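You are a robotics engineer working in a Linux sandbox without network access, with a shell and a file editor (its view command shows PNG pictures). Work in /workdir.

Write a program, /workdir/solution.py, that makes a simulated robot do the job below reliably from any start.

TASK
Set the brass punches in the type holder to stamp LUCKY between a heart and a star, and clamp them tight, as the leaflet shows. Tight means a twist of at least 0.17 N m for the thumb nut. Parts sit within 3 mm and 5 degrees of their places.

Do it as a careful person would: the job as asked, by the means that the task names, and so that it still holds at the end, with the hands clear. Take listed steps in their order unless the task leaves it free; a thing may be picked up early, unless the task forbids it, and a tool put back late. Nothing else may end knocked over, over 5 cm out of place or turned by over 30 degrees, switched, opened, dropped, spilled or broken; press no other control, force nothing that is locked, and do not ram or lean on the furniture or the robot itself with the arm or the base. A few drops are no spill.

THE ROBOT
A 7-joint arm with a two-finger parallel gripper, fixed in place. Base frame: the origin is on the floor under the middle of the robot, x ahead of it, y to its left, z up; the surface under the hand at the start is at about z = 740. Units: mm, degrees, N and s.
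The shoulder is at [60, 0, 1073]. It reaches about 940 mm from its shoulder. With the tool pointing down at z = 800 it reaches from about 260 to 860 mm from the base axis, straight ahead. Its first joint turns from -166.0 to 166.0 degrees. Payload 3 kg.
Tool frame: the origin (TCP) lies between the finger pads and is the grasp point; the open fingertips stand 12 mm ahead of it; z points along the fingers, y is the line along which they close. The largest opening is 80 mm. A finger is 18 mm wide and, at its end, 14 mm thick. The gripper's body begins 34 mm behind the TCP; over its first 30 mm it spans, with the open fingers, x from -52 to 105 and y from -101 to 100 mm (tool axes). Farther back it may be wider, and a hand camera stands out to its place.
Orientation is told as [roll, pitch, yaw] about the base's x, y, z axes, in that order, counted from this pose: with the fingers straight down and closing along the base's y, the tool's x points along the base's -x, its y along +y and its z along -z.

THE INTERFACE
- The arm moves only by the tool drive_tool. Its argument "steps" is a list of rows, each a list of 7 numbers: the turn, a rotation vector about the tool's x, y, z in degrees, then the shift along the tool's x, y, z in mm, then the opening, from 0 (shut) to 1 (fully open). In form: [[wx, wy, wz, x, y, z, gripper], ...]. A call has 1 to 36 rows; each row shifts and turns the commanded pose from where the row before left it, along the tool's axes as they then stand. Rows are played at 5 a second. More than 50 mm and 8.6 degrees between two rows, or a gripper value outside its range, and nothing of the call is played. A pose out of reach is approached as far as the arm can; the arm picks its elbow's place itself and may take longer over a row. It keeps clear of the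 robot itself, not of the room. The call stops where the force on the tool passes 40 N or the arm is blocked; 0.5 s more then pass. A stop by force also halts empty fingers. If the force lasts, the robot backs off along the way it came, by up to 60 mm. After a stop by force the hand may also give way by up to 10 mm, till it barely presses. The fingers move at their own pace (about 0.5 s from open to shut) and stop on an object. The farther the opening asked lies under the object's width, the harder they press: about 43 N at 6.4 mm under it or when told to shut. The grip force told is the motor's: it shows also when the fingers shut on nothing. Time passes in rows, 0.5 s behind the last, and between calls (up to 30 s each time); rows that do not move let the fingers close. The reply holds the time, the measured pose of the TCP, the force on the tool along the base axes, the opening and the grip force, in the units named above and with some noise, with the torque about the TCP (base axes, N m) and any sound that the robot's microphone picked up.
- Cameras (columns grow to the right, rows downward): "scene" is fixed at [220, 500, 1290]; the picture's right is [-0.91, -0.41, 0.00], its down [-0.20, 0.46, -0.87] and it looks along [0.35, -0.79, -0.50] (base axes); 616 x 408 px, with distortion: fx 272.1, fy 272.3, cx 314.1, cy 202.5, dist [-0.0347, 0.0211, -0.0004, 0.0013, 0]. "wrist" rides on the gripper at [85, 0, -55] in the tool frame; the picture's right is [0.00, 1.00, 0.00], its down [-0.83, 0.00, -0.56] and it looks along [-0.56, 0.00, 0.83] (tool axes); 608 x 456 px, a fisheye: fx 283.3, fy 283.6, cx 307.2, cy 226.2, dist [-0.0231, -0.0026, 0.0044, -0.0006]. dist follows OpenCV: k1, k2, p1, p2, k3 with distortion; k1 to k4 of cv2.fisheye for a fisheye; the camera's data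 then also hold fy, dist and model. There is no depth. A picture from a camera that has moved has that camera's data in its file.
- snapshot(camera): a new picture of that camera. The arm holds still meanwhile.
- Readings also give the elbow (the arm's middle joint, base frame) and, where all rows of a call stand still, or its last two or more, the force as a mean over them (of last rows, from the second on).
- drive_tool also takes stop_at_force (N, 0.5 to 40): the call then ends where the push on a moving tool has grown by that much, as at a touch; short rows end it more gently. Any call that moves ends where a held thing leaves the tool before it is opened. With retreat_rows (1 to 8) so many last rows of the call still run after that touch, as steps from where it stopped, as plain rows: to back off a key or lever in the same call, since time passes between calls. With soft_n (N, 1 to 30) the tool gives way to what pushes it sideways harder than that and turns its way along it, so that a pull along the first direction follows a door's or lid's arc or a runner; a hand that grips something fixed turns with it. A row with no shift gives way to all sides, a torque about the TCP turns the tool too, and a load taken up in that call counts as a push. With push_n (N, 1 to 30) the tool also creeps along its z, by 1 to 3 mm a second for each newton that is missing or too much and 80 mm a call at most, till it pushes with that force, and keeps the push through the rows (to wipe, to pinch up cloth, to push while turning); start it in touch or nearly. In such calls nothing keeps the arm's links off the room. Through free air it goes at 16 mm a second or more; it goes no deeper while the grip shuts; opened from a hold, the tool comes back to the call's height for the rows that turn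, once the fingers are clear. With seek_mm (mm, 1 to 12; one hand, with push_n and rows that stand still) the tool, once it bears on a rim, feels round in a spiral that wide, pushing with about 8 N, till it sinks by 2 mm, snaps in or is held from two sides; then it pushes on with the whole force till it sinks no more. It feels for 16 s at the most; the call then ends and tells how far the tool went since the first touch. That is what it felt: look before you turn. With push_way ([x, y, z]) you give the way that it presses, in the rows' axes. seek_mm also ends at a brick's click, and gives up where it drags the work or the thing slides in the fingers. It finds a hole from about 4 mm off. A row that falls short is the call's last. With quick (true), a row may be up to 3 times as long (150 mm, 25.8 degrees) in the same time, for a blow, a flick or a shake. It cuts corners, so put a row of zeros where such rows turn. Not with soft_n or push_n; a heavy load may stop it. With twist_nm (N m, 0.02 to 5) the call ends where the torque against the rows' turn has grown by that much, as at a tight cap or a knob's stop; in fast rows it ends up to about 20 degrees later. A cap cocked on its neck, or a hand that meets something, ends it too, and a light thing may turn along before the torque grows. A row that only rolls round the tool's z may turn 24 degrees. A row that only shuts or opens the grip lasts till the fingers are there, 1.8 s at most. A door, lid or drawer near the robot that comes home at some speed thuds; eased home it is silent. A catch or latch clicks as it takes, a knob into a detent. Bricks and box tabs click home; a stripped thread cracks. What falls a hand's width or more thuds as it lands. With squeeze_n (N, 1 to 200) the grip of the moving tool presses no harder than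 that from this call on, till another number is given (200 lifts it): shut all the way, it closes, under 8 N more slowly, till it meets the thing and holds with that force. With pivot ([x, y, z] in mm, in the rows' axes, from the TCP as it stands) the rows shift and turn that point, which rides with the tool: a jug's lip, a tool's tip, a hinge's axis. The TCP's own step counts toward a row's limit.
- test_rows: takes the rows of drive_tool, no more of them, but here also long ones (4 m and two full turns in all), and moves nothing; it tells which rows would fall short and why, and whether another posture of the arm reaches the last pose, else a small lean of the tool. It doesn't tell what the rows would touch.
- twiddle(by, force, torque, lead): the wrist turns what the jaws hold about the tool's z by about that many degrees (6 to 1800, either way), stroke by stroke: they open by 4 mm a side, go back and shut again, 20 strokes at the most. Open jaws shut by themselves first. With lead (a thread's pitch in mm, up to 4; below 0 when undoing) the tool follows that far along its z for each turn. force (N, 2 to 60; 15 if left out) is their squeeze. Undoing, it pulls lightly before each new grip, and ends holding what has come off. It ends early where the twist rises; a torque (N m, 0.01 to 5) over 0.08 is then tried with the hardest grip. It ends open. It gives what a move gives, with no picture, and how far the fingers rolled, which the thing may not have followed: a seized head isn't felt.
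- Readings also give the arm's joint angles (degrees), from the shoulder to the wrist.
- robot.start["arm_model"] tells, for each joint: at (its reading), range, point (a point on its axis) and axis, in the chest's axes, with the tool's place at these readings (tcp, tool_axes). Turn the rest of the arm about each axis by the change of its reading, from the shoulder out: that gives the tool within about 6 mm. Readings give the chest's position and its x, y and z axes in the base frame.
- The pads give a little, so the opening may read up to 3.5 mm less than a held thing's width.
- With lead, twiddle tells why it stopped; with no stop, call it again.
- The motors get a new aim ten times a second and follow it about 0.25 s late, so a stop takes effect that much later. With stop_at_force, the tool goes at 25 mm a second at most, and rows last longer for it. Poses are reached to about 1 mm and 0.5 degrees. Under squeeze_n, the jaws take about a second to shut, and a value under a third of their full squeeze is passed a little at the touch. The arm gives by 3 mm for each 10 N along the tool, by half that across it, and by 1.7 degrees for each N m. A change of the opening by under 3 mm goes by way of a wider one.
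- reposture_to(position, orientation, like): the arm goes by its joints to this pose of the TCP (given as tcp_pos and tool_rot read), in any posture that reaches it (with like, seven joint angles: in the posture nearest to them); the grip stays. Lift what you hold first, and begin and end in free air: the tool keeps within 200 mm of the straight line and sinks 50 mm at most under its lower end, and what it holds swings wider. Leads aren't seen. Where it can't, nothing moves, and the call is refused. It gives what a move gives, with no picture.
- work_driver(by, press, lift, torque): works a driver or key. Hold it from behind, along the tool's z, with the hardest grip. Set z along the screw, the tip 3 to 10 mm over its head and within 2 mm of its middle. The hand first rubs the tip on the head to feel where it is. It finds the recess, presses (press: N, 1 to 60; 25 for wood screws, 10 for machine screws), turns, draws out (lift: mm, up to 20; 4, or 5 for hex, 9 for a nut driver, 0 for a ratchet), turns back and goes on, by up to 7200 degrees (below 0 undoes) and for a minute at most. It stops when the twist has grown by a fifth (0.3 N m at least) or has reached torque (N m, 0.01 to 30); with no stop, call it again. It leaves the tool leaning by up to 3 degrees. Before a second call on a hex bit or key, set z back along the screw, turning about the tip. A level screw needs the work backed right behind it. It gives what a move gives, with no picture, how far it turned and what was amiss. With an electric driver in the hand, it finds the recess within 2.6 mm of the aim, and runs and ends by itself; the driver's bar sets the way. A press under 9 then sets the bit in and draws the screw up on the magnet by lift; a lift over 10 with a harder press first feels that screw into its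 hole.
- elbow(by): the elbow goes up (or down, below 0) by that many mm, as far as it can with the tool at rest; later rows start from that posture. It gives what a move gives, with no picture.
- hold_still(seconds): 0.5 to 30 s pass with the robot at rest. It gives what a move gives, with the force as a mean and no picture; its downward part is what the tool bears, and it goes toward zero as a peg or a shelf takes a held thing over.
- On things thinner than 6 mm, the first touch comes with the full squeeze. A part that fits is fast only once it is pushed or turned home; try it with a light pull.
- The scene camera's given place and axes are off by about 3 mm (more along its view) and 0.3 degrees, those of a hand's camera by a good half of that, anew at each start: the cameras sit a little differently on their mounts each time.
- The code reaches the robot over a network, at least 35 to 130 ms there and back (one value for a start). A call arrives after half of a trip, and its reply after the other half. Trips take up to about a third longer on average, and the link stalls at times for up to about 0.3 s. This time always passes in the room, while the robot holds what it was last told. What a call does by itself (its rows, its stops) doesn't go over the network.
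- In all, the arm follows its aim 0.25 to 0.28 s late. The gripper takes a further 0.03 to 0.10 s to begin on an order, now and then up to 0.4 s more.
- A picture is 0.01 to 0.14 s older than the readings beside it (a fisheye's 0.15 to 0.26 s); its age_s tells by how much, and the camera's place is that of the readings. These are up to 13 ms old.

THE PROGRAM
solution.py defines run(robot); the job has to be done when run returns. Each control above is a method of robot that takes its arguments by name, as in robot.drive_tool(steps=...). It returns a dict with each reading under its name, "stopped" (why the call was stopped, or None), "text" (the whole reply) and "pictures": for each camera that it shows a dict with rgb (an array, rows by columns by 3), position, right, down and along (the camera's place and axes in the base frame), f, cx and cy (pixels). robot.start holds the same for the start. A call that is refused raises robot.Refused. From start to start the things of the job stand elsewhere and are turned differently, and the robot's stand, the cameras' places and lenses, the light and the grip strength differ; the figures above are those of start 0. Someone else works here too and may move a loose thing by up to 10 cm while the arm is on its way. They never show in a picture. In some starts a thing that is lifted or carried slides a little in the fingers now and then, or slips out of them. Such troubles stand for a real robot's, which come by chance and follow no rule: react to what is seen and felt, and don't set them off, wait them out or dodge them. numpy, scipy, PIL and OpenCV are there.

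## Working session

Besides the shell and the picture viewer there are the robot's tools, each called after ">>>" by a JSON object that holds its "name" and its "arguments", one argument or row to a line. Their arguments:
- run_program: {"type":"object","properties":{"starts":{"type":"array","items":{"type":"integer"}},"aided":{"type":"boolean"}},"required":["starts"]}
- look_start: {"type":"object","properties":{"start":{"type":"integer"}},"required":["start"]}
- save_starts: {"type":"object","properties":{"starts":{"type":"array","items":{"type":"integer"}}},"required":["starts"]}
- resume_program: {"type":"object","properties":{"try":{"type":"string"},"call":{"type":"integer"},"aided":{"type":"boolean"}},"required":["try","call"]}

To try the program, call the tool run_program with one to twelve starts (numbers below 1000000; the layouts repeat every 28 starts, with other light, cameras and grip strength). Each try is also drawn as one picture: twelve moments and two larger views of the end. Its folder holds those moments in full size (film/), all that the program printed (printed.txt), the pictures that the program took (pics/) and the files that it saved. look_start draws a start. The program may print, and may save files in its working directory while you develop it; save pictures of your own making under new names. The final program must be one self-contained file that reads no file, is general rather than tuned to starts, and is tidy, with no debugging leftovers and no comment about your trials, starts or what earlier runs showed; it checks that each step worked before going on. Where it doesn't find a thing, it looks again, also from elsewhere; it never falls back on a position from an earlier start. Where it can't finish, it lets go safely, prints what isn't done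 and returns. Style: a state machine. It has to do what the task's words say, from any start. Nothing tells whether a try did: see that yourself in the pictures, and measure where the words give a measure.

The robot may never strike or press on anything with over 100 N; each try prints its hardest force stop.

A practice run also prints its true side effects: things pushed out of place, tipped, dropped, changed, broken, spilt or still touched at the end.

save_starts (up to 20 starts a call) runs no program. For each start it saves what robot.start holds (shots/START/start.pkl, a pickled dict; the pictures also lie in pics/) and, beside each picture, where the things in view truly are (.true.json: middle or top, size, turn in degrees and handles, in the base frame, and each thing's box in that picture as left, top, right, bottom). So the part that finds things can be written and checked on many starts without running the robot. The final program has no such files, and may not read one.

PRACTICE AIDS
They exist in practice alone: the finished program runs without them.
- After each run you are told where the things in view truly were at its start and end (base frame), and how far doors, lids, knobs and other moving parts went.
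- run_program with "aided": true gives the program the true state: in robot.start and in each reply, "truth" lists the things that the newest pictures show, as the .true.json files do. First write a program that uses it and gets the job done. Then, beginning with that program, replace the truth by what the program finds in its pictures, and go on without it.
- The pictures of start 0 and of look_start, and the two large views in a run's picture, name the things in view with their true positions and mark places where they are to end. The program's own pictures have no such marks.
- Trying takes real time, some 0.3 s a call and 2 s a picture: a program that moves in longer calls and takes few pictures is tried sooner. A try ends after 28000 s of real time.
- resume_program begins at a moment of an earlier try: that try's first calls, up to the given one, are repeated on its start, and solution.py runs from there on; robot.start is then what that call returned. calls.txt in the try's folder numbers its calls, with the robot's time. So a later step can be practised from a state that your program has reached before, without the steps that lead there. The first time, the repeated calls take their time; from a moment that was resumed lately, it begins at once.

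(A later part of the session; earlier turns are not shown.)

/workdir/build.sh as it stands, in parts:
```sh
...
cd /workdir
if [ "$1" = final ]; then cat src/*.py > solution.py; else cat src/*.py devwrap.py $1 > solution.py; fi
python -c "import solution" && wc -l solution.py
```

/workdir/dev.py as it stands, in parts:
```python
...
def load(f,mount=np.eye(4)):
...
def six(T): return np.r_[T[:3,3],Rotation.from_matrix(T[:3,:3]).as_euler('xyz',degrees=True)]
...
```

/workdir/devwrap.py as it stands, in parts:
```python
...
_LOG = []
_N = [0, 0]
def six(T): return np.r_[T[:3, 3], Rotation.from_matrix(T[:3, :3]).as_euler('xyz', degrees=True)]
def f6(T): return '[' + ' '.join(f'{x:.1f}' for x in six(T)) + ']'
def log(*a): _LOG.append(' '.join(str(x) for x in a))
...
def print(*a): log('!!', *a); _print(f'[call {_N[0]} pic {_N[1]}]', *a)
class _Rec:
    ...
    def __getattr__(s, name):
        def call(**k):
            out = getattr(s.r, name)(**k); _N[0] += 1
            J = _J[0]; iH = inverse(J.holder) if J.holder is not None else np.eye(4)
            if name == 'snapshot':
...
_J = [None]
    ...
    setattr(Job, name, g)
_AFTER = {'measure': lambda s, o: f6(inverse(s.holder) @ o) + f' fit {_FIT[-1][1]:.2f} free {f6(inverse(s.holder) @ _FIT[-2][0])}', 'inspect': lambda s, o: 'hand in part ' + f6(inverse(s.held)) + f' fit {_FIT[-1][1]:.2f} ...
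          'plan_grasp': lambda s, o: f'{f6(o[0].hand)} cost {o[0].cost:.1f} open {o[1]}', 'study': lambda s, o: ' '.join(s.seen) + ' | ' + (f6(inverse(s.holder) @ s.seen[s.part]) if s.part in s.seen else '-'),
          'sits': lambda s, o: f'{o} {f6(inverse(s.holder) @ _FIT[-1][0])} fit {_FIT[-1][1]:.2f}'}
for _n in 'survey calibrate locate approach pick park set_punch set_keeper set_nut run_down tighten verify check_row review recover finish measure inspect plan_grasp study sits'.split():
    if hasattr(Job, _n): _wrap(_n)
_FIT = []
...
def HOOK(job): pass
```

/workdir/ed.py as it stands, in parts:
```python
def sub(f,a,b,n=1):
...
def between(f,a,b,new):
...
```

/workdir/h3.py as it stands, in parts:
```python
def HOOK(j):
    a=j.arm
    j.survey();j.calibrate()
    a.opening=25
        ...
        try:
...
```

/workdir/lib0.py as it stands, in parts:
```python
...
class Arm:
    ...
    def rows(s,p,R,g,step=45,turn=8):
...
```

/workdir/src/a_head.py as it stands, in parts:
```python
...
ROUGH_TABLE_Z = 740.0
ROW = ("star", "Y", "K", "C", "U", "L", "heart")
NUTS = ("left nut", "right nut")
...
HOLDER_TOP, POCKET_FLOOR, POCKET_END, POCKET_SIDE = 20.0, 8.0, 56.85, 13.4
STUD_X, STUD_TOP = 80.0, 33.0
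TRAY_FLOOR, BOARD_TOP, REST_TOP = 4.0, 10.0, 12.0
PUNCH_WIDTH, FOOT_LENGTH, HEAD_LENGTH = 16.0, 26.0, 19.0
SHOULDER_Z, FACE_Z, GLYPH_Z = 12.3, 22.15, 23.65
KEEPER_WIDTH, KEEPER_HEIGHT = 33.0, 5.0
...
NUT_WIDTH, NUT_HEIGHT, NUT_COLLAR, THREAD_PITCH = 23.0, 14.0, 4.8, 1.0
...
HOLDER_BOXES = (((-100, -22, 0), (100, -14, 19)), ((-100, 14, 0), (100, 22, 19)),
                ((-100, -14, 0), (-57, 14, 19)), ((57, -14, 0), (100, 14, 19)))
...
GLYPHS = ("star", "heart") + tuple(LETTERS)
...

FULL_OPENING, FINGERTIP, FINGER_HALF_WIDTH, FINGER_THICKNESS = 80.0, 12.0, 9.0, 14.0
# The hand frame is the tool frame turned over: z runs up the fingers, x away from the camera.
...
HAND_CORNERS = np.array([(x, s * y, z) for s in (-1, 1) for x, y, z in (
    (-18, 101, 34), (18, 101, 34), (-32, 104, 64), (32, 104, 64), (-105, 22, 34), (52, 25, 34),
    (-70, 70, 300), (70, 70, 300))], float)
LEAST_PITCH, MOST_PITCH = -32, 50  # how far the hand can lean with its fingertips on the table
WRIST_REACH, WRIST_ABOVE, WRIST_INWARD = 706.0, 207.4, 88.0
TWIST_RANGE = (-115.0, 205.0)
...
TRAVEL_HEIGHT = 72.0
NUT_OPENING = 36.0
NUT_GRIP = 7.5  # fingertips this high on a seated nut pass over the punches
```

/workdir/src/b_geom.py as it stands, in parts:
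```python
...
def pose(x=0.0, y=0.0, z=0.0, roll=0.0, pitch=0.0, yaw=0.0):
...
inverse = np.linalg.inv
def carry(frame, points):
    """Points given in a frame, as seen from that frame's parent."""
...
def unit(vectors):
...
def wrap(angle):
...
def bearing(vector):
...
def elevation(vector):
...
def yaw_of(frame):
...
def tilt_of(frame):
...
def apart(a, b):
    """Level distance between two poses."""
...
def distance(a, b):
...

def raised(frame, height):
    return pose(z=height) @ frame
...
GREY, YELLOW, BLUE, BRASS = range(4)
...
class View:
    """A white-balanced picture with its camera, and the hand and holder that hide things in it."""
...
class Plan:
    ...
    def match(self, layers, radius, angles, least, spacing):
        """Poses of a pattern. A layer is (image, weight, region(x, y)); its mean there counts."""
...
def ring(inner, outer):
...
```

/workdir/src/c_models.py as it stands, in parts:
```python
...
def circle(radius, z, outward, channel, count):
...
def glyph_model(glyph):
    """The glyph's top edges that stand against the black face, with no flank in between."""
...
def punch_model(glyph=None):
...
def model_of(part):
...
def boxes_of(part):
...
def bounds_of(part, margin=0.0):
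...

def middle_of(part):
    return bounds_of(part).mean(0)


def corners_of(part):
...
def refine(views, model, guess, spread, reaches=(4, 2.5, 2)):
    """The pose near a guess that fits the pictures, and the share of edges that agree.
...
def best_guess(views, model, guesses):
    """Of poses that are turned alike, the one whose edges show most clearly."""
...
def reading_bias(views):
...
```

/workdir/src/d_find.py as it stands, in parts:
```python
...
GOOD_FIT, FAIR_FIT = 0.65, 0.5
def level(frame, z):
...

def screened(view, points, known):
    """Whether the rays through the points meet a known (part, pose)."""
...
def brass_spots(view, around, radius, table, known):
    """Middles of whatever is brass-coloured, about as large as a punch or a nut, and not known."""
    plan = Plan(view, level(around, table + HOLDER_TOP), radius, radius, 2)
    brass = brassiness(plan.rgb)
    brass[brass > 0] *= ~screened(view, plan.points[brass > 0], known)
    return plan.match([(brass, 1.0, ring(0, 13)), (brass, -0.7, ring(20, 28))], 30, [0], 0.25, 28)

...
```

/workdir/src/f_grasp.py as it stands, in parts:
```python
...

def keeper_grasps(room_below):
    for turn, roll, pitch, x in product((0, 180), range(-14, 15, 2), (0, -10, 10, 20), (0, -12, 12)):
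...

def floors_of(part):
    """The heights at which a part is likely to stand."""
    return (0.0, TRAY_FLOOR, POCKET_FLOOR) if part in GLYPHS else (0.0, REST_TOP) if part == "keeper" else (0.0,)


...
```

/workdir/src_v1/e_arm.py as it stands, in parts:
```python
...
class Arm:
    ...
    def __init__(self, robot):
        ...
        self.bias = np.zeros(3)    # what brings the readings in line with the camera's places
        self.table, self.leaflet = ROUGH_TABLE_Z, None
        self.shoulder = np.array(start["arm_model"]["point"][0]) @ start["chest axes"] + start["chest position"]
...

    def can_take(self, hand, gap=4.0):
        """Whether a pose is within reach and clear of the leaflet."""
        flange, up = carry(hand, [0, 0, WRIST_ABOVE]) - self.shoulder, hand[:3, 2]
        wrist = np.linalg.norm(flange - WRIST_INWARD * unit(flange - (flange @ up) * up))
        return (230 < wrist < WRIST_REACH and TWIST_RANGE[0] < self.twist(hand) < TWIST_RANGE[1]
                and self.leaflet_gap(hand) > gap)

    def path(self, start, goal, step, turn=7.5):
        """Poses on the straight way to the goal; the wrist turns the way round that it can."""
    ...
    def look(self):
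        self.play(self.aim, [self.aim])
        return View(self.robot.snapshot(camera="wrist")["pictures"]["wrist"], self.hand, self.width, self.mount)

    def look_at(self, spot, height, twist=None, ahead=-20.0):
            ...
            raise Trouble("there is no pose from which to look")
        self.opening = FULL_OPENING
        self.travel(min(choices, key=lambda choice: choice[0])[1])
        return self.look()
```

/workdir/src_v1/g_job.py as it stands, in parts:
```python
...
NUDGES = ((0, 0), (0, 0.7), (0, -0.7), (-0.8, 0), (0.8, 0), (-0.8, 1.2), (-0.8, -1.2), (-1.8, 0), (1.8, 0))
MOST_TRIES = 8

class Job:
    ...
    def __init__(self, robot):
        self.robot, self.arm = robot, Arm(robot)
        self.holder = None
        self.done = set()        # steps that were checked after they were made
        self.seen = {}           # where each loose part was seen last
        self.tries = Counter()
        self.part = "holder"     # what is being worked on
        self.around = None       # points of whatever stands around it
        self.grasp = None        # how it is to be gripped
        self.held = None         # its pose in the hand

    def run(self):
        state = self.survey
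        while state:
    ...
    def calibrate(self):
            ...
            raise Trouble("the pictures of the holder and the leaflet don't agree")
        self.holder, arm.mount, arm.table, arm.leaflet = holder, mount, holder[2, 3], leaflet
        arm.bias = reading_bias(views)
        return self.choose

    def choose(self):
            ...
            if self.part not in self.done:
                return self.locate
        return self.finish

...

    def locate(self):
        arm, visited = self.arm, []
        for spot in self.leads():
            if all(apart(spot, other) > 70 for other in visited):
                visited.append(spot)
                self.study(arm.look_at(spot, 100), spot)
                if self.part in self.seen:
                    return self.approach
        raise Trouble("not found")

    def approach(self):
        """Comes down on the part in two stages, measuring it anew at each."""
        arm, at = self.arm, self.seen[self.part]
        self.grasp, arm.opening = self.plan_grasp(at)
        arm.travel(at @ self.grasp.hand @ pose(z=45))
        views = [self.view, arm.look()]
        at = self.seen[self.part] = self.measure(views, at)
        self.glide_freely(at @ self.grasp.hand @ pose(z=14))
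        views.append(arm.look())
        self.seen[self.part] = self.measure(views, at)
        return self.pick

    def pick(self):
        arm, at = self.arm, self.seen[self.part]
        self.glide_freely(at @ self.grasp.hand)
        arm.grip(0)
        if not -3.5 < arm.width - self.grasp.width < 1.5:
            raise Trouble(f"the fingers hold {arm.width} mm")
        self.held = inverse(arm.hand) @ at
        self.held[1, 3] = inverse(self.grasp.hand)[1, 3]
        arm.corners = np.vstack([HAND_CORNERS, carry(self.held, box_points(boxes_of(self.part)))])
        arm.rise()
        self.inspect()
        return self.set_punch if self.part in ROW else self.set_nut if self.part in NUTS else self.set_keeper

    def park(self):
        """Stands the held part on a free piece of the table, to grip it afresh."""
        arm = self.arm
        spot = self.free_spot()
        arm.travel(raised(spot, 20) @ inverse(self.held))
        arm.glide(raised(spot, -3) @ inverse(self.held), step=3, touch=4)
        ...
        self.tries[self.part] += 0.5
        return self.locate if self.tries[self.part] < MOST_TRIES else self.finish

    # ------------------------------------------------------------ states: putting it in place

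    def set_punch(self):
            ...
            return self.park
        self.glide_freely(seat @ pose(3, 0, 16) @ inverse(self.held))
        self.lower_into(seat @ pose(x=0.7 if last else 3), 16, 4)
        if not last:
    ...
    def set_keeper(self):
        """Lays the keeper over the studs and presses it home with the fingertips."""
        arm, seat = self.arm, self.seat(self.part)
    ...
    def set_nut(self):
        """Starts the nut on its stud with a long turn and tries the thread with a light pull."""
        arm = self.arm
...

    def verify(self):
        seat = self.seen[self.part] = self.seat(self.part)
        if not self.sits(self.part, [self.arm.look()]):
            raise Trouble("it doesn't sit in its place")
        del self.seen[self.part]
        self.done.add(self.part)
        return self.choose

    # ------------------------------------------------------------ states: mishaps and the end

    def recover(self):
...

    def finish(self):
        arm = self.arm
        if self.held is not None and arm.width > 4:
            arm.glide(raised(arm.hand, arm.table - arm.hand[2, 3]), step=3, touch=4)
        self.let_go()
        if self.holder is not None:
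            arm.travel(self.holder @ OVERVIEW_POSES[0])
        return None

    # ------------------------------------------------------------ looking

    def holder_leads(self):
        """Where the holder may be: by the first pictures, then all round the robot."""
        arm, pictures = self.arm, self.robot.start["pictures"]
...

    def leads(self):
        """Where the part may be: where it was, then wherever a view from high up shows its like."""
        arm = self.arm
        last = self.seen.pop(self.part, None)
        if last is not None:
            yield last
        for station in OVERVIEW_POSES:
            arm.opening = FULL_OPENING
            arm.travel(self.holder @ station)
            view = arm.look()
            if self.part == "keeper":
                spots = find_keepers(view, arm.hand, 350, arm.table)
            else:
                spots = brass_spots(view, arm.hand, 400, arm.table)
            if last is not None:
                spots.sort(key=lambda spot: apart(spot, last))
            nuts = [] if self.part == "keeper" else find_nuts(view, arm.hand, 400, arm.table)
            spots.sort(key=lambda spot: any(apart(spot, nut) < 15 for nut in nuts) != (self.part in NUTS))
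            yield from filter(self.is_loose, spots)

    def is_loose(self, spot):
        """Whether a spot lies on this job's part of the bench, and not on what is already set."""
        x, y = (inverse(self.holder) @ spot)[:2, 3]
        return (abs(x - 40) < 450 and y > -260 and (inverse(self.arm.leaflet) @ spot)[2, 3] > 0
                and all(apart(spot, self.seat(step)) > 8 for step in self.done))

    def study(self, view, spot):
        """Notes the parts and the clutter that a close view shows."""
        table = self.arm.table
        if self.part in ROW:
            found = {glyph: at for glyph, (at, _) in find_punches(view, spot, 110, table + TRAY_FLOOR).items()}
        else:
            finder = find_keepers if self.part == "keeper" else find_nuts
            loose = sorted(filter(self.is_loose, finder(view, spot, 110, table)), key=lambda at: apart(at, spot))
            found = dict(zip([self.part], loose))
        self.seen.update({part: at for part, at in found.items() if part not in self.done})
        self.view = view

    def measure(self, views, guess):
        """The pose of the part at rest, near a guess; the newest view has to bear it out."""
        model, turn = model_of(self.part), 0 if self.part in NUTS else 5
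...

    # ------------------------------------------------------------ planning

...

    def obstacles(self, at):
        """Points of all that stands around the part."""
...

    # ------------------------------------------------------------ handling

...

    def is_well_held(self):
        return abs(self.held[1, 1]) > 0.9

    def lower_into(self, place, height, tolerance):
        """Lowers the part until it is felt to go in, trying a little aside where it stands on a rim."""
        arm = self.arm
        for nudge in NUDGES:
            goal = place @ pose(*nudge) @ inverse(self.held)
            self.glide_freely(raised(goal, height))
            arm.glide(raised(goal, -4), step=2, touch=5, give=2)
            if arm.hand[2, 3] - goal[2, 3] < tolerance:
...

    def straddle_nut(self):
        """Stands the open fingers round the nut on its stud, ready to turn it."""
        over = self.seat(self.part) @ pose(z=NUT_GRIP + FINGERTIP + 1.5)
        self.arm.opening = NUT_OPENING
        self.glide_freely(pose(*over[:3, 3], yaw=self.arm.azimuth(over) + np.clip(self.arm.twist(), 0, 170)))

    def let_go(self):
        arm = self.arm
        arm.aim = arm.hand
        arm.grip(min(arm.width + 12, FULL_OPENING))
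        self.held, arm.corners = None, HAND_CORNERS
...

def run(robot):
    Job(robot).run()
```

```bash
cd /workdir && python - <<'EOF'
from ed import *
f='src/e_arm.py'
sub(f,'self.table, self.leaflet = ROUGH_TABLE_Z, None','self.table, self.holder, self.leaflet, self.view = ROUGH_TABLE_Z, None, None, None')
between(f,'    def can_take','    def path','''    def can_take(self, hand, gap=4.0):
        """Whether a pose is within the joints' reach and clear of the leaflet."""
        flange, up = carry(hand, [0, 0, WRIST_ABOVE]) - self.shoulder, hand[:3, 2]
        wrist = np.linalg.norm(flange - WRIST_INWARD * unit(flange - (flange @ up) * up))
        return (250 < wrist < WRIST_REACH and up[:2] @ unit(hand[:2, 3] - self.shoulder[:2]) > -0.5
                and TWIST_RANGE[0] < self.twist(hand) < TWIST_RANGE[1] and self.leaflet_gap(hand) > gap)

''')
sub(f,'''        return View(self.robot.snapshot(camera="wrist")["pictures"]["wrist"], self.hand, self.width, self.mount)
''','''        picture = self.robot.snapshot(camera="wrist")["pictures"]["wrist"]
        self.view = View(picture, self.hand, self.width, self.mount, self.holder)
        return self.view
''')
sub(f,'''        self.opening = FULL_OPENING
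        self.travel(min''','''        if self.opening:
            self.opening = FULL_OPENING
        self.travel(min''')

f='src/f_grasp.py'
between(f,'def keeper_grasps',None,'''def keeper_grasps():
    for turn, roll, pitch, x, height in product((0, 180), range(-14, 15, 2), (0, -10, 10, 20), (0, -12, 12, -30, 30),
                                                (-2.5, -1, 1, 2.5)):
        if height + dip(roll, KEEPER_WIDTH / 2) - dip(pitch, FINGER_HALF_WIDTH) < 2.2:
            yield Grasp(leaning((x, 0, height), turn, roll, pitch), KEEPER_WIDTH,
                        abs(pitch) / 10 + abs(roll) / 3 + abs(x) / 8 + (height + 2.5) / 2)


def nut_grasps():
    for turn, pitch in product(range(0, 360, 10), (0, 10, 20)):
        yield Grasp(leaning((0, 0, NUT_GRIP), turn, 0, pitch), NUT_WIDTH, pitch / 2)


def resting_lean(held):
    """The hand's lean that brings a held part so near upright that it stands, or else lays it on a side."""
    up = held[:3, 2] if abs(held[1, 2]) < 0.7 else held[:3, 0]
    pitches = wrap(np.array([0, 90, -90, 180]) - bearing(up[[2, 0]]))
    possible = np.clip(pitches, LEAST_PITCH, MOST_PITCH)
    return pose(roll=np.degrees(np.arcsin(up[1]))) @ pose(pitch=possible[abs(possible - pitches) < 30][0])


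def fallen_grasps(part, at):
    """Across any level width of a fallen part, best with a lean that lets the hand stand it up."""
    if part in NUTS:
        holds = [(side, (NUT_COLLAR + NUT_HEIGHT) / 2, NUT_WIDTH) for side in circle(1, 0, 1, GREY, 24).sides[:12]]
        holds.append(((0, 0, 1), NUT_HEIGHT / 2, NUT_HEIGHT))
    else:
        holds = [((1, 0, 0), 11, PUNCH_WIDTH), ((0, 1, 0), 9, FOOT_LENGTH), ((0, 0, 1), GLYPH_Z / 2, GLYPH_Z)]
    top = carry(at, corners_of(part))[:, 2].max()
    for (axis, z, width), way, pitch, bite in product(holds, (-1, 1), (LEAST_PITCH, -20, 0, 20, 35, 43, MOST_PITCH),
                                                      (3, 4.5, 6, 7.5, 9, 11, 14, 17)):
        across, middle = way * at[:3, :3] @ axis, carry(at, [0, 0, z])
        roll = elevation(across)
        if abs(roll) < 40:
            frame = pose(*middle, roll=roll, yaw=bearing(across) - 90)
            tips = pose(-4 * np.sin(np.radians(pitch)), 0, top - middle[2] - dip(roll, width / 2) - bite, pitch=pitch)
            hand = inverse(at) @ frame @ tips @ pose(z=FINGERTIP)
            tilt_left = tilt_of(resting_lean(inverse(hand)) @ inverse(hand))
            yield Grasp(hand, width, tilt_left / 10 + abs(roll) / 8 + abs(pitch) / 50 + 30 / bite)


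def grasps_for(part, at):
    if part == "keeper":
        return keeper_grasps()
    return fallen_grasps(part, at) if is_fallen(part, at) else nut_grasps() if part in NUTS else punch_grasps()


def is_fallen(part, at):
    return part != "keeper" and tilt_of(at) > 4


def fingertips(opening, thickness):
    """The corners of the fingers' ends, in the hand's frame."""
    return np.array([(x, side * (opening / 2 + out), -FINGERTIP) for x, side, out in
                     product((-FINGER_HALF_WIDTH, FINGER_HALF_WIDTH), (-1, 1), (0, thickness))])


def hand_solid(opening):
    """Boxes round a finger, its knuckle, the gripper's body and the camera's bracket."""
    inner, wide = opening / 2, FINGER_HALF_WIDTH
    return np.array([((-wide, inner, -FINGERTIP), (wide, inner + FINGER_THICKNESS, 99)),
                     ((-13, inner + 4, 6), (13, inner + 29, 99)),
                     ((-25, -104, 34), (25, 104, 99)), ((-95, -25, 48), (54, 25, 99))])


def lowest_point(hand, opening):
    corners = np.array([corner for box in hand_solid(opening) for corner in product(*box.T)])
    return carry(hand, np.vstack([corners, corners * [1, -1, 1]]))[:, 2].min()


def clearance(hand, opening, points):
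    """How far the open hand stays from the points."""
    if not len(points):
        return np.inf
    local, boxes = carry(inverse(hand), points), hand_solid(opening)
    local[:, 1] = abs(local[:, 1])
    beyond = np.maximum(boxes[:, 0] - local[:, None], local[:, None] - boxes[:, 1])
    return float((np.linalg.norm(np.maximum(beyond, 0), axis=-1) + np.minimum(beyond.max(-1), 0)).min())


def box_points(boxes):
    """Points all over the tops of some boxes."""
    return np.array([(x, y, high[2]) for low, high in boxes
                     for x in np.linspace(low[0], high[0], int((high[0] - low[0]) / 3) + 2)
                     for y in np.linspace(low[1], high[1], int((high[1] - low[1]) / 3) + 2)])


HOLDER_POINTS = box_points([*HOLDER_BOXES, ((-116, -33, 0), (116, 33, BOARD_TOP))]
                           + [((x - 3, -3, 0), (x + 3, 3, STUD_TOP)) for x in (-STUD_X, STUD_X)])
''')
sub('src/a_head.py','80.0, 12.0, 9.0, 14.0','80.0, 12.0, 9.0, 14.8')

f='src/d_find.py'
sub(f,'def screened(','''def is_upturned(view, at, fit):
    """Whether what was taken for an upright nut fits better with its collar up."""
    return refine([view], nut_edges, at @ pose(z=NUT_HEIGHT + NUT_COLLAR, roll=180), (3, 3, 3, 0, 0, 0))[1] > fit


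def is_near(at, seat, part, slack=2.0):
    period = 180 if part == "keeper" else 360
    turn = 0 if part in NUTS else (yaw_of(at) - yaw_of(seat) + period / 2) % period - period / 2
    return distance(at, seat) < slack and max(abs(turn), tilt_of(at)) < 2 * slack


def shows_seated(view, part, seat):
    model = glyph_model(part) if part in GLYPHS else model_of(part)
    at, fit = refine([view], model, seat, (2, 2, 0.2, 0, 0, 0 if part in NUTS else 3), (6, 4, 2))
    glyph, at = read_punch([view], at) if part in GLYPHS else (part, at)
    return fit > GOOD_FIT and glyph == part and is_near(at, seat, part)


def screened(''')

f='src/g_job.py'
sub(f,'MOST_TRIES = 8','MOST_TRIES = 14')
between(f,'        self.holder = None\n','    def run(self)','''        self.holder = None
        self.done = []           # steps that were checked after they were made
        self.seen = {}           # where each loose part was seen last
        self.tries = Counter()
        self.part = "holder"     # what is being worked on
        self.views = []          # the pictures in which it was found
        self.grasp = None        # how it is to be gripped
        self.failed = []         # poses in which the hand did not get it
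        self.held = None         # its pose in the hand

''')
sub(f,'''        self.holder, arm.mount, arm.table, arm.leaflet = holder, mount, holder[2, 3], leaflet
        arm.bias = reading_bias(views)
''','''        self.holder = arm.holder = holder
        arm.mount, arm.bias, arm.table, arm.leaflet = mount, reading_bias(views), holder[2, 3], leaflet
''')
sub(f,'''                return self.locate
        return self.finish''','''                return self.locate if self.tries[self.part] < MOST_TRIES else self.finish
        return self.finish''')
between(f,'    def locate(self)','    # ------------------------------------------------------------ states: putting','''    def locate(self):
        """Looks for the part; after any trouble with it, from all round."""
        examined = []
        for lead in self.leads():
            spots = self.study(lead)
            if self.tries[self.part]:
                self.seen.pop(self.part, None)
                for spot in spots + [lead]:
                    if self.part not in self.seen and all(apart(spot, other) > 20 for other in examined):
                        examined.append(spot)
                        self.examine(spot)
            if self.part in self.seen:
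                return self.approach
        self.seen.clear()
        raise Trouble("not found")

    def approach(self):
        """Comes down on the part in two stages, measuring it anew at each."""
        arm, at, seat = self.arm, self.seen[self.part], self.seat(self.part)
        if self.part in NUTS and apart(at, seat) < 2.5 and not is_fallen(self.part, at):
            self.straddle_nut()
            return self.run_down
        if is_near(at, seat, self.part, 1.2):
            return self.verify
        self.grasp, arm.opening = self.plan_grasp(at)
        self.failed.append(at @ self.grasp.hand)
        arm.travel(at @ self.grasp.hand @ pose(z=45))
        self.glide_freely(self.measure() @ self.grasp.hand @ pose(z=14))
        self.measure()
        return self.pick

    def pick(self):
        arm, at = self.arm, self.seen[self.part]
        self.glide_freely(at @ self.grasp.hand)
        arm.grip(0)
        if not -3.5 < arm.width - self.grasp.width < 1.5:
            raise Trouble(f"the fingers hold {arm.width} mm")
        self.held = inverse(arm.hand) @ at
        self.held[1, 3] = inverse(self.grasp.hand)[1, 3]
        arm.corners = np.vstack([HAND_CORNERS, carry(self.held, corners_of(self.part))])
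        arm.rise()
        self.failed.clear()
        if is_fallen(self.part, at):
            return self.park
        self.inspect()
        return self.set_punch if self.part in ROW else self.set_nut if self.part in NUTS else self.set_keeper

    def park(self):
        """Sets the held part down on a free piece of the table, as upright as it can, to grip it afresh."""
        arm = self.arm
        hand = self.free_spot() @ pose(yaw=180 if abs(self.held[1, 2]) < 0.7 else 90) @ resting_lean(self.held)
        hand = raised(hand, arm.table - carry(hand @ self.held, corners_of(self.part))[:, 2].min())
        arm.travel(hand)
        arm.glide(raised(hand, -4), step=2.5, touch=4)
        self.seen[self.part] = hand @ self.held
        self.let_go()
        self.tries[self.part] += 0.5
        return self.review

    def review(self):
        """Takes back the last steps if a mishap has disturbed their parts."""
        if self.done:
            self.arm.look_at(self.seat(self.done[-1]), 80, 0, 10)
        while self.done and not self.sits(self.done[-1]):
            part = self.done.pop()
            self.seen[part] = self.seat(part)
            self.tries[part] += 1
        return self.choose

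''')
sub(f,'''        self.glide_freely(seat @ pose(3, 0, 16) @ inverse(self.held))
        self.lower_into(seat @ pose(x=0.7 if last else 3), 16, 4)''','''        self.glide_freely(seat @ pose(3, 0, 17) @ inverse(self.held))
        self.lower_into(seat @ pose(x=0.7 if last else 3), 17, 6)''')
sub(f,'Lays the keeper over the studs and presses it home with the fingertips.','Lowers the keeper over the studs and the punches as far as the fingertips allow.')
sub(f,'Starts the nut on its stud with a long turn and tries the thread with a light pull.','Stands the nut on the tip of its stud, with the wrist wound back for a long first turn.')
between(f,'    def verify(self)','    # ------------------------------------------------------------ states: mishaps','''    def verify(self):
        self.seen[self.part] = self.seat(self.part)
        self.arm.look()
        if not self.sits(self.part):
            raise Trouble("it doesn't sit in its place")
        del self.seen[self.part]
        self.done.append(self.part)
        return self.choose

''')
between(f,'    def finish(self)','    # ------------------------------------------------------------ looking','''    def finish(self):
        """Sets down whatever is still held, looks the work over and draws the hand back."""
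        arm = self.arm
        if self.held is not None and arm.width > 4:
            arm.glide(raised(arm.hand, arm.table - arm.hand[2, 3]), step=3, touch=4)
        self.let_go()
        if self.holder is not None:
            arm.look_at(self.holder, 90, 0, 10)
            self.done = [part for part in self.done if self.sits(part)]
            arm.travel(self.holder @ OVERVIEW_POSES[0])
        return None

''')
between(f,'    def leads(self)','    # ------------------------------------------------------------ planning','''    def leads(self):
        """Where the part may be: where it was, where a view from high up shows its like, or on the holder."""
        arm = self.arm
        last = self.seen.pop(self.part, None)
        if last is not None:
            yield last
        for station in OVERVIEW_POSES:
            arm.opening = FULL_OPENING
            arm.travel(self.holder @ station)
            view = arm.look()
            spots = self.strays(view, arm.hand, 400)
            if last is not None:
                spots.sort(key=lambda spot: apart(spot, last))
            nuts = find_nuts(view, arm.hand, 400, arm.table)
            spots.sort(key=lambda spot: any(apart(spot, nut) < 20 for nut in nuts) != (self.part in NUTS))
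            yield from filter(self.is_unknown, spots)
        for x in (0, -40, 40, -STUD_X, STUD_X):
            yield self.holder @ pose(x)

    def known(self):
        """All other parts whose places are known: (part, pose)."""
        places = {**self.seen, **{step: self.seat(step) for step in self.done}}
        return [(part, at) for part, at in places.items() if part != self.part]

    def is_unknown(self, spot):
        """Whether a spot lies on this job's part of the bench, and is not where a known part is."""
        x, y = (inverse(self.holder) @ spot)[:2, 3]
        return (abs(x - 40) < 450 and y > -260 and (inverse(self.arm.leaflet) @ spot)[2, 3] > -20
                and all(distance(spot, at) > 10 for _, at in self.known()))

    def strays(self, view, around, radius):
        """Spots of the part's colour that no known part accounts for."""
        if self.part == "keeper":
            return keeper_spots(view, around, radius, self.arm.table)
        known = [(part, at) for part, at in self.known() if part != "keeper"]
        return brass_spots(view, around, radius, self.arm.table, known)

    def study(self, lead):
        """Notes the upright parts that a close view shows, and tells the spots where the part may be."""
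        view, table = self.arm.look_at(lead, 100), self.arm.table
        if self.part in GLYPHS:
            found = {glyph: at for glyph, (at, _) in find_punches(view, lead, 110, table + TRAY_FLOOR).items()}
        else:
            finder = find_keepers if self.part == "keeper" else find_nuts
            loose = sorted(filter(self.is_unknown, finder(view, lead, 110, table)), key=lambda at: apart(at, lead))
            found = dict(zip([self.part], loose))
        self.seen.update({part: at for part, at in found.items() if part not in self.done})
        self.views = [view]
        spots = sorted(filter(self.is_unknown, self.strays(view, lead, 120)), key=lambda spot: apart(spot, lead))
        return [at for part, at in found.items() if part == self.part] + spots

    def examine(self, spot):
        """Notes what three views from all round show at a spot, however it lies."""
        arm, part = self.arm, self.part
        twists = sorted((-80, 40, 160), reverse=bool(arm.twist() > 40))
        self.views = [arm.look_at(spot, 120 if part == "keeper" else 85, twist, 20) for twist in twists]
        at, fit = find_anyhow(self.views, part, spot, arm.table, self.known())
        if part != "keeper" and not is_fallen(part, at):
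            at = level(at, at[2, 3])
        if part in GLYPHS and tilt_of(at) < 30:
            part, at = read_punch(self.views, at)
        if fit > FAIR_FIT and part not in self.done:
            self.seen[part] = at

    def measure(self):
        """Corrects the pose of the part at rest by a new picture, which has to bear it out."""
        part, view, model = self.part, self.arm.look(), model_of(self.part)
        turn = 0 if part in NUTS else 5
        if part in GLYPHS and is_fallen(part, self.seen[part]):
            model = punch_model()
        self.views.append(view)
        at = refine(self.views, model, self.seen[part], (4, 4, 4, 0, 0, turn), (7, 4, 2))[0]
        if tilt_of(at) > 2:
            good = refine([view], model, at, (1, 1, 1, 0, 0, 0))[1] > 0.8 * FAIR_FIT
        else:
            sight, height = at[:3, 3] - view.eye, at[2, 3] - self.arm.table
            to_floor = min(np.subtract(floors_of(part), height), key=abs)
            if abs(to_floor) < 2.5:
                at = pose(*sight / sight[2] * to_floor) @ at
            at, fit = refine([view], model, at, (2, 2, 0, 0, 0, turn))
            glyph, at = read_punch(self.views[-2:], at) if part in GLYPHS else (part, at)
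            good = fit > FAIR_FIT and glyph == part and not (part in NUTS and is_upturned(view, at, fit))
        if not good:
            raise Trouble("it doesn't lie as it seemed to")
        self.seen[part] = at
        return at

    def inspect(self):
        """Measures how the part lies in the fingers: as it was gripped, or slid and tilted."""
        views, hand, model = [self.arm.look()], self.arm.hand, model_of(self.part)
        at, fit = refine(views, model, hand @ self.held, (1, 1, 0, 0, 0, 1 if self.part == "keeper" else 0))
        slides = [hand @ pose(x / 2, 0, -z / 2) @ self.held for x, z in product(range(-12, 13), range(15))]
        slid, slid_fit = refine(views, model, best_guess(views, model, slides),
                                (2, 1, 2, 3, 1.5, 0 if self.part in NUTS else 3))
        self.held = inverse(hand) @ (slid if slid_fit > fit + 0.18 else at)

    def sits(self, part):
        """Whether the newest picture, or else one from another side, shows a part in its place."""
        arm, seat = self.arm, self.seat(part)
        return shows_seated(arm.view, part, seat) or any(
            shows_seated(arm.look_at(seat, 80, twist, 10), part, seat) for twist in (0, 90, -90))

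''')
between(f,'    def obstacles(self','    # ------------------------------------------------------------ handling','''    def obstacles(self, views, around, radius, at):
        """Points of all that stands near a place, apart from the part itself at its pose."""
        points = np.vstack([clutter(views, around, radius, self.arm.table, [(self.part, at)]),
                            carry(self.holder, HOLDER_POINTS)]
                           + [carry(frame, box_points(boxes_of(part))) for part, frame in self.known()])
        return points[np.linalg.norm(points - around[:3, 3], axis=1) < radius]

    def plan_grasp(self, at):
        """The best grasp that the arm can take, and how wide to open for it."""
        arm = self.arm
        points = self.obstacles(self.views, at, 130 if is_fallen(self.part, at) else 80, at)
        bottom = carry(at, corners_of(self.part))[:, 2].min() - arm.table
        floor = arm.table + (TRAY_FLOOR if abs(bottom - TRAY_FLOOR) < 2 else 0)
        best = np.inf, None, None
        for grasp in sorted(grasps_for(self.part, at), key=lambda grasp: grasp.cost):
            hand = at @ grasp.hand
            if grasp.cost >= best[0] or not arm.can_take(hand) or self.leans_off_bench(hand):
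                continue
            failures = sum(distance(hand, other) < 8 and angle_between(hand, other) < 12 for other in self.failed)
            for margin in (6, 4, 2.5):
                opening = grasp.width + 2 * margin
                if lowest_point(hand, opening) > floor + 0.6:
                    room = min(clearance(hand, opening, points), margin - 0.5)
                    cost = (grasp.cost + (5.5 - room) ** 2 / 4 + 8 * (room < 0) + 4 * failures
                            + abs(arm.twist(hand) - arm.twist()) / 400)
                    if cost < best[0]:
                        best = cost, grasp, opening
        if best[1] is None:
            raise Trouble("it is out of reach")
        return best[1:]

    def leans_off_bench(self, hand):
        return tilt_of(hand) > 28 and abs(carry(inverse(self.holder) @ hand, [0, 0, 300])[0]) > 400

    def free_spot(self):
        """A place on the table in front of the holder where a picture shows room for a leaning hand."""
        arm, middle = self.arm, self.holder @ pose(y=-105)
        view = arm.look_at(middle, TRAVEL_HEIGHT, 0, -30)
        points = self.obstacles([view], middle, 260, arm.hand @ self.held)

        def room(spot):
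            beyond = abs(carry(inverse(spot), points)[:, :2]) - [100, 15]
            return min(np.linalg.norm(np.maximum(beyond, 0), axis=1).min(), 45) - apart(spot, middle) / 100

        return max((middle @ pose(x, y) for x in range(-120, 121, 20) for y in (-50, -25, 0, 20)), key=room)

''')
between(f,'    def is_well_held','    def lower_into','''    def is_well_held(self):
        hand = inverse(self.held)
        slide = hand[:3, 3] - self.grasp.hand[:3, 3]
        if abs(self.arm.width - self.grasp.width) > 3.5:
            return False
        if self.part in NUTS:
            return tilt_of(hand) < 4 and np.linalg.norm(slide) < 2.5
        return abs(hand[1, 1]) > 0.95 and (self.part == "keeper" or -2.5 < slide[0] < 6 and slide[2] < 6.5)

''')
between(f,'    def straddle_nut','    def let_go','''    def straddle_nut(self):
        """Stands the open fingers round the nut on its stud, ready to turn it."""
        arm, over = self.arm, self.seat(self.part) @ pose(z=NUT_GRIP + FINGERTIP + 1.5)
        hand = pose(*over[:3, 3], yaw=arm.azimuth(over) + np.clip(arm.twist(), 0, 170))
        arm.opening = NUT_OPENING
        if distance(arm.hand, hand) > 15:
            arm.travel(hand)
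        self.glide_freely(hand)

''')
sub('src/c_models.py','def middle_of(part):\n    return bounds_of(part).mean(0)\n','''def floors_of(part):
    """The heights at which a part is likely to stand."""
    return (0.0, TRAY_FLOOR, POCKET_FLOOR) if part in GLYPHS else (0.0, REST_TOP) if part == "keeper" else (0.0,)
''')
sub('src/b_geom.py','def raised','''def angle_between(a, b):
    return float(np.degrees(Rotation.from_matrix(a[:3, :3].T @ b[:3, :3]).magnitude()))


def raised''')
sub('src/d_find.py','''    return plan.match([(brass, 1.0, ring(0, 13)), (brass, -0.7, ring(20, 28))], 30, [0], 0.25, 28)''','''    spots = plan.match([(brass, 1.0, ring(0, 13)), (brass, -0.7, ring(20, 28))], 30, [0], 0.25, 28)
    return [level(spot, table + TRAY_FLOOR) for spot in spots]''')
sub('src/d_find.py','level(around, table + HOLDER_TOP), radius, radius, 2)','level(around, table + 16), radius, radius, 2)')

f='devwrap.py'
sub(f,"            out = getattr(s.r, name)(**k); _N[0] += 1\n","""            if name == 'drive_tool' and len(k) == 1 and len(k['steps']) > 3 and _J[0].held is not None and _DROP[1].random() < _DROP[0] * (1 if len(k['steps']) > 7 else .3):
                n = _DROP[1].integers(1, len(k['steps']) - 1); rows = [list(r) for r in k['steps'][:n + 3]]
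                for r in rows[n:]: r[6] = min(1, (s.last['width'] + 8) / 80)
                s.r.drive_tool(steps=rows); _N[0] += 1; k = {'steps': [[0] * 7] * 3}; log('  DROPPED')
            out = getattr(s.r, name)(**k); _N[0] += 1
""")
sub(f,"_N = [0, 0]\n","_N = [0, 0]\n_DROP = [0, np.random.default_rng(0)]\n")
sub(f,"'measure': lambda s, o: f6(inverse(s.holder) @ o) + f' fit {_FIT[-1][1]:.2f} free {f6(inverse(s.holder) @ _FIT[-2][0])}'","'measure': lambda s, o: f6(inverse(s.holder) @ o) + f' fits {_FIT[-2][1]:.2f} {_FIT[-1][1]:.2f}', 'examine': lambda s, o: f'{f6(inverse(s.holder) @ _ANY[0][0])} tilt {tilt_of(_ANY[0][0]):.0f} fit {_ANY[0][1]:.2f} {s.part in s.seen}'")
sub(f,"f' fit {_FIT[-1][1]:.2f} {o}'","f' fits {_FIT[-2][1]:.2f} {_FIT[-1][1]:.2f}'")
sub(f,"inspect plan_grasp","inspect examine put_back plan_grasp")
sub(f,"def run(robot):","""_ANY = [None]
_find_anyhow = find_anyhow
def find_anyhow(*a):
    _ANY[0] = _find_anyhow(*a); return _ANY[0]
def run(robot):""")
sub(f,"f'{f6(o[0].hand)} cost","f'{f6(inverse(s.holder) @ s.seen[s.part] @ o[0].hand)} w {o[0].width} cost")
open('hd.py','w').write('''def HOOK(j):
    _DROP[:] = .3, np.random.default_rng(int(abs(j.arm.hand[0,3]*100)))
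''')
EOF
echo "def middle_of(p): return bounds_of(p).mean(0)" >> dev.py
cat > s6.py <<'EOF'
exec(open('s1.py').read().split("if __name__=='__main__':\n    ims")[0])
from types import SimpleNamespace as NS
E=[]
for D in sys.argv[1:]:
    for f in pics(D):
        d=pickle.load(open(f,'rb'))
        if d['held'] is None or not d['truth']: continue
        v=load(f);p=d['part']
        ts=[(inverse(v.hand)@pose(*t['centre'],yaw=t['yaw']),t['tilt']) for t in d['truth'] if t['name']==key(p)]
        if not ts: continue
        t,tilt=min(ts,key=lambda t:np.linalg.norm(t[0][:3,3]))
        if tilt>30: continue
        j=NS(arm=NS(look=lambda:v,hand=v.hand),part=p,held=d['held']);Job.inspect(j)
        c=[0,0,11.7 if p in ROW else 7 if p in NUTS else 2.5]
        e0,e=[carry(k,c)-t[:3,3] for k in (d['held'],j.held)];E.append(e)
        if abs(e0[2]-e[2])>.1 or abs(e).max()>1.8: print(f[5:],p,tilt,'before',e0,'after',e,six(inverse(d['held'])@j.held)[3:])
print(len(E))
EOF
python s6.py 015_start1 015_start2 015_start3 015_start4 013_start5 013_start6 013_start10 013_start11 013_start12 013_start13 013_start9 011_start1 011_start2 011_start4 011_start7 011_start8 014_start11 014_start17; ./build.sh hd.py
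```

```text
015_start2/p46.pkl L 1 before [0.6  0.45 0.14] after [-0.33 -0.3   0.04] [0. 0. 0.]
015_start3/p39.pkl star 3 before [-1.54 -0.41  1.54] after [-0.69 -0.63  0.37] [ 0.42 -2.82  0.01]
015_start3/p55.pkl K 0 before [0.57 0.42 2.38] after [ 1.4   0.52 -0.06] [ 0.39  0.37 -0.42]
015_start3/p61.pkl C 0 before [ 0.63 -0.32  3.38] after [ 1.64 -0.45 -0.29] [ 0.17 -0.48 -0.11]
015_start4/p22.pkl Y 0 before [-0.33 -0.35  1.64] after [ 0.47 -0.06 -1.  ] [ 0.11  0.75 -0.01]
013_start6/p23.pkl Y 3 before [0.75 0.95 0.47] after [ 0.42  0.31 -0.07] [-2.62  0.67  1.96]
013_start6/p24.pkl Y 6 before [-0.96 -0.55  0.56] after [-0.06 -0.51 -0.45] [-5.78 -1.28  3.85]
013_start6/p25.pkl Y 22 before [0.23 1.37 0.64] after [ 0.51  0.9  -0.08] [-8.69  3.12  2.34]
013_start11/p34.pkl C 1 before [-0.35  0.1   1.6 ] after [ 0.22  0.04 -0.14] [ 0.44 -0.29  0.22]
013_start12/p13.pkl star 1 before [ 1.03 -1.04  0.39] after [ 1.78 -0.68  0.29] [0. 0. 0.]
013_start12/p14.pkl star 1 before [ 1.54 -1.21 -0.32] after [ 0.66 -0.91 -0.15] [-0.  0.  0.]
013_start12/p45.pkl L 0 before [-0.93 -0.21 -0.28] after [-0.19 -0.09  0.06] [ 0.  0. -0.]
013_start12/p46.pkl L 0 before [ 0.87 -0.57  0.67] after [ 0.52 -1.13  0.51] [-0.  0. -0.]
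013_start13/p46.pkl L 0 before [ 0.32 -1.33  0.09] after [ 0.93 -1.53 -0.01] [0. 0. 0.]
013_start9/p13.pkl star 4 before [ 0.91  0.25 -0.1 ] after [1.12 0.37 0.91] [3.47 0.36 0.49]
013_start9/p14.pkl star 4 before [ 2.23  0.06 -0.44] after [0.97 0.21 0.79] [3.96 0.34 0.25]
013_start9/p44.pkl L 3 before [ 0.86  0.96 -0.73] after [ 1.02  0.7  -0.1 ] [-3.46 -0.07 -2.  ]
013_start9/p45.pkl L 3 before [ 1.51 -0.9  -0.81] after [ 0.2  -0.69 -0.35] [-3.51  0.01 -1.69]
011_start1/p14.pkl star 0 before [-3.61  0.08  4.12] after [-1.4   0.1   0.35] [-0.53 -1.13  0.14]
011_start1/p15.pkl star 0 before [-3.03 -0.18  4.32] after [-0.27  0.01  0.68] [-0.75 -1.24 -0.01]
011_start1/p16.pkl star 0 before [-3.95 -0.9   4.92] after [-0.29 -1.    0.78] [-0.1  -0.85  0.55]
011_start4/p45.pkl L 0 before [-1.4  -0.66 -0.24] after [-0.72 -0.52 -0.12] [ 0.  0. -0.]
011_start4/p46.pkl L 0 before [0.72 0.78 0.45] after [0.17 0.08 0.35] [ 0.  0. -0.]
011_start4/p61.pkl keeper 0 before [-0.15  0.96 -0.69] after [-0.59 -0.23 -0.4 ] [ 0.    0.   -0.04]
011_start4/p63.pkl keeper 14 before [-0.72  1.31  0.01] after [-0.3   0.57  0.2 ] [-0.    0.   -0.01]
011_start7/p43.pkl L 0 before [0.32 0.23 1.08] after [0.73 0.2  1.27] [-0.  0. -0.]
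011_start8/p14.pkl star 0 before [ 1.87  0.42 -0.93] after [ 0.9   0.78 -0.76] [ 0.  0. -0.]
011_start8/p45.pkl L 0 before [-0.17 -0.87 -0.17] after [ 0.68 -1.01 -0.32] [-0.  0. -0.]
011_start8/p65.pkl left nut 1 before [ 1.69 -0.9  -0.8 ] after [ 2.08 -0.64 -0.8 ] [ 0.  0. -0.]
011_start8/p73.pkl right nut 0 before [ 1.67  0.04 -0.01] after [ 1.99  0.21 -0.01] [ 0.  0. -0.]
339
1620 solution.py
```

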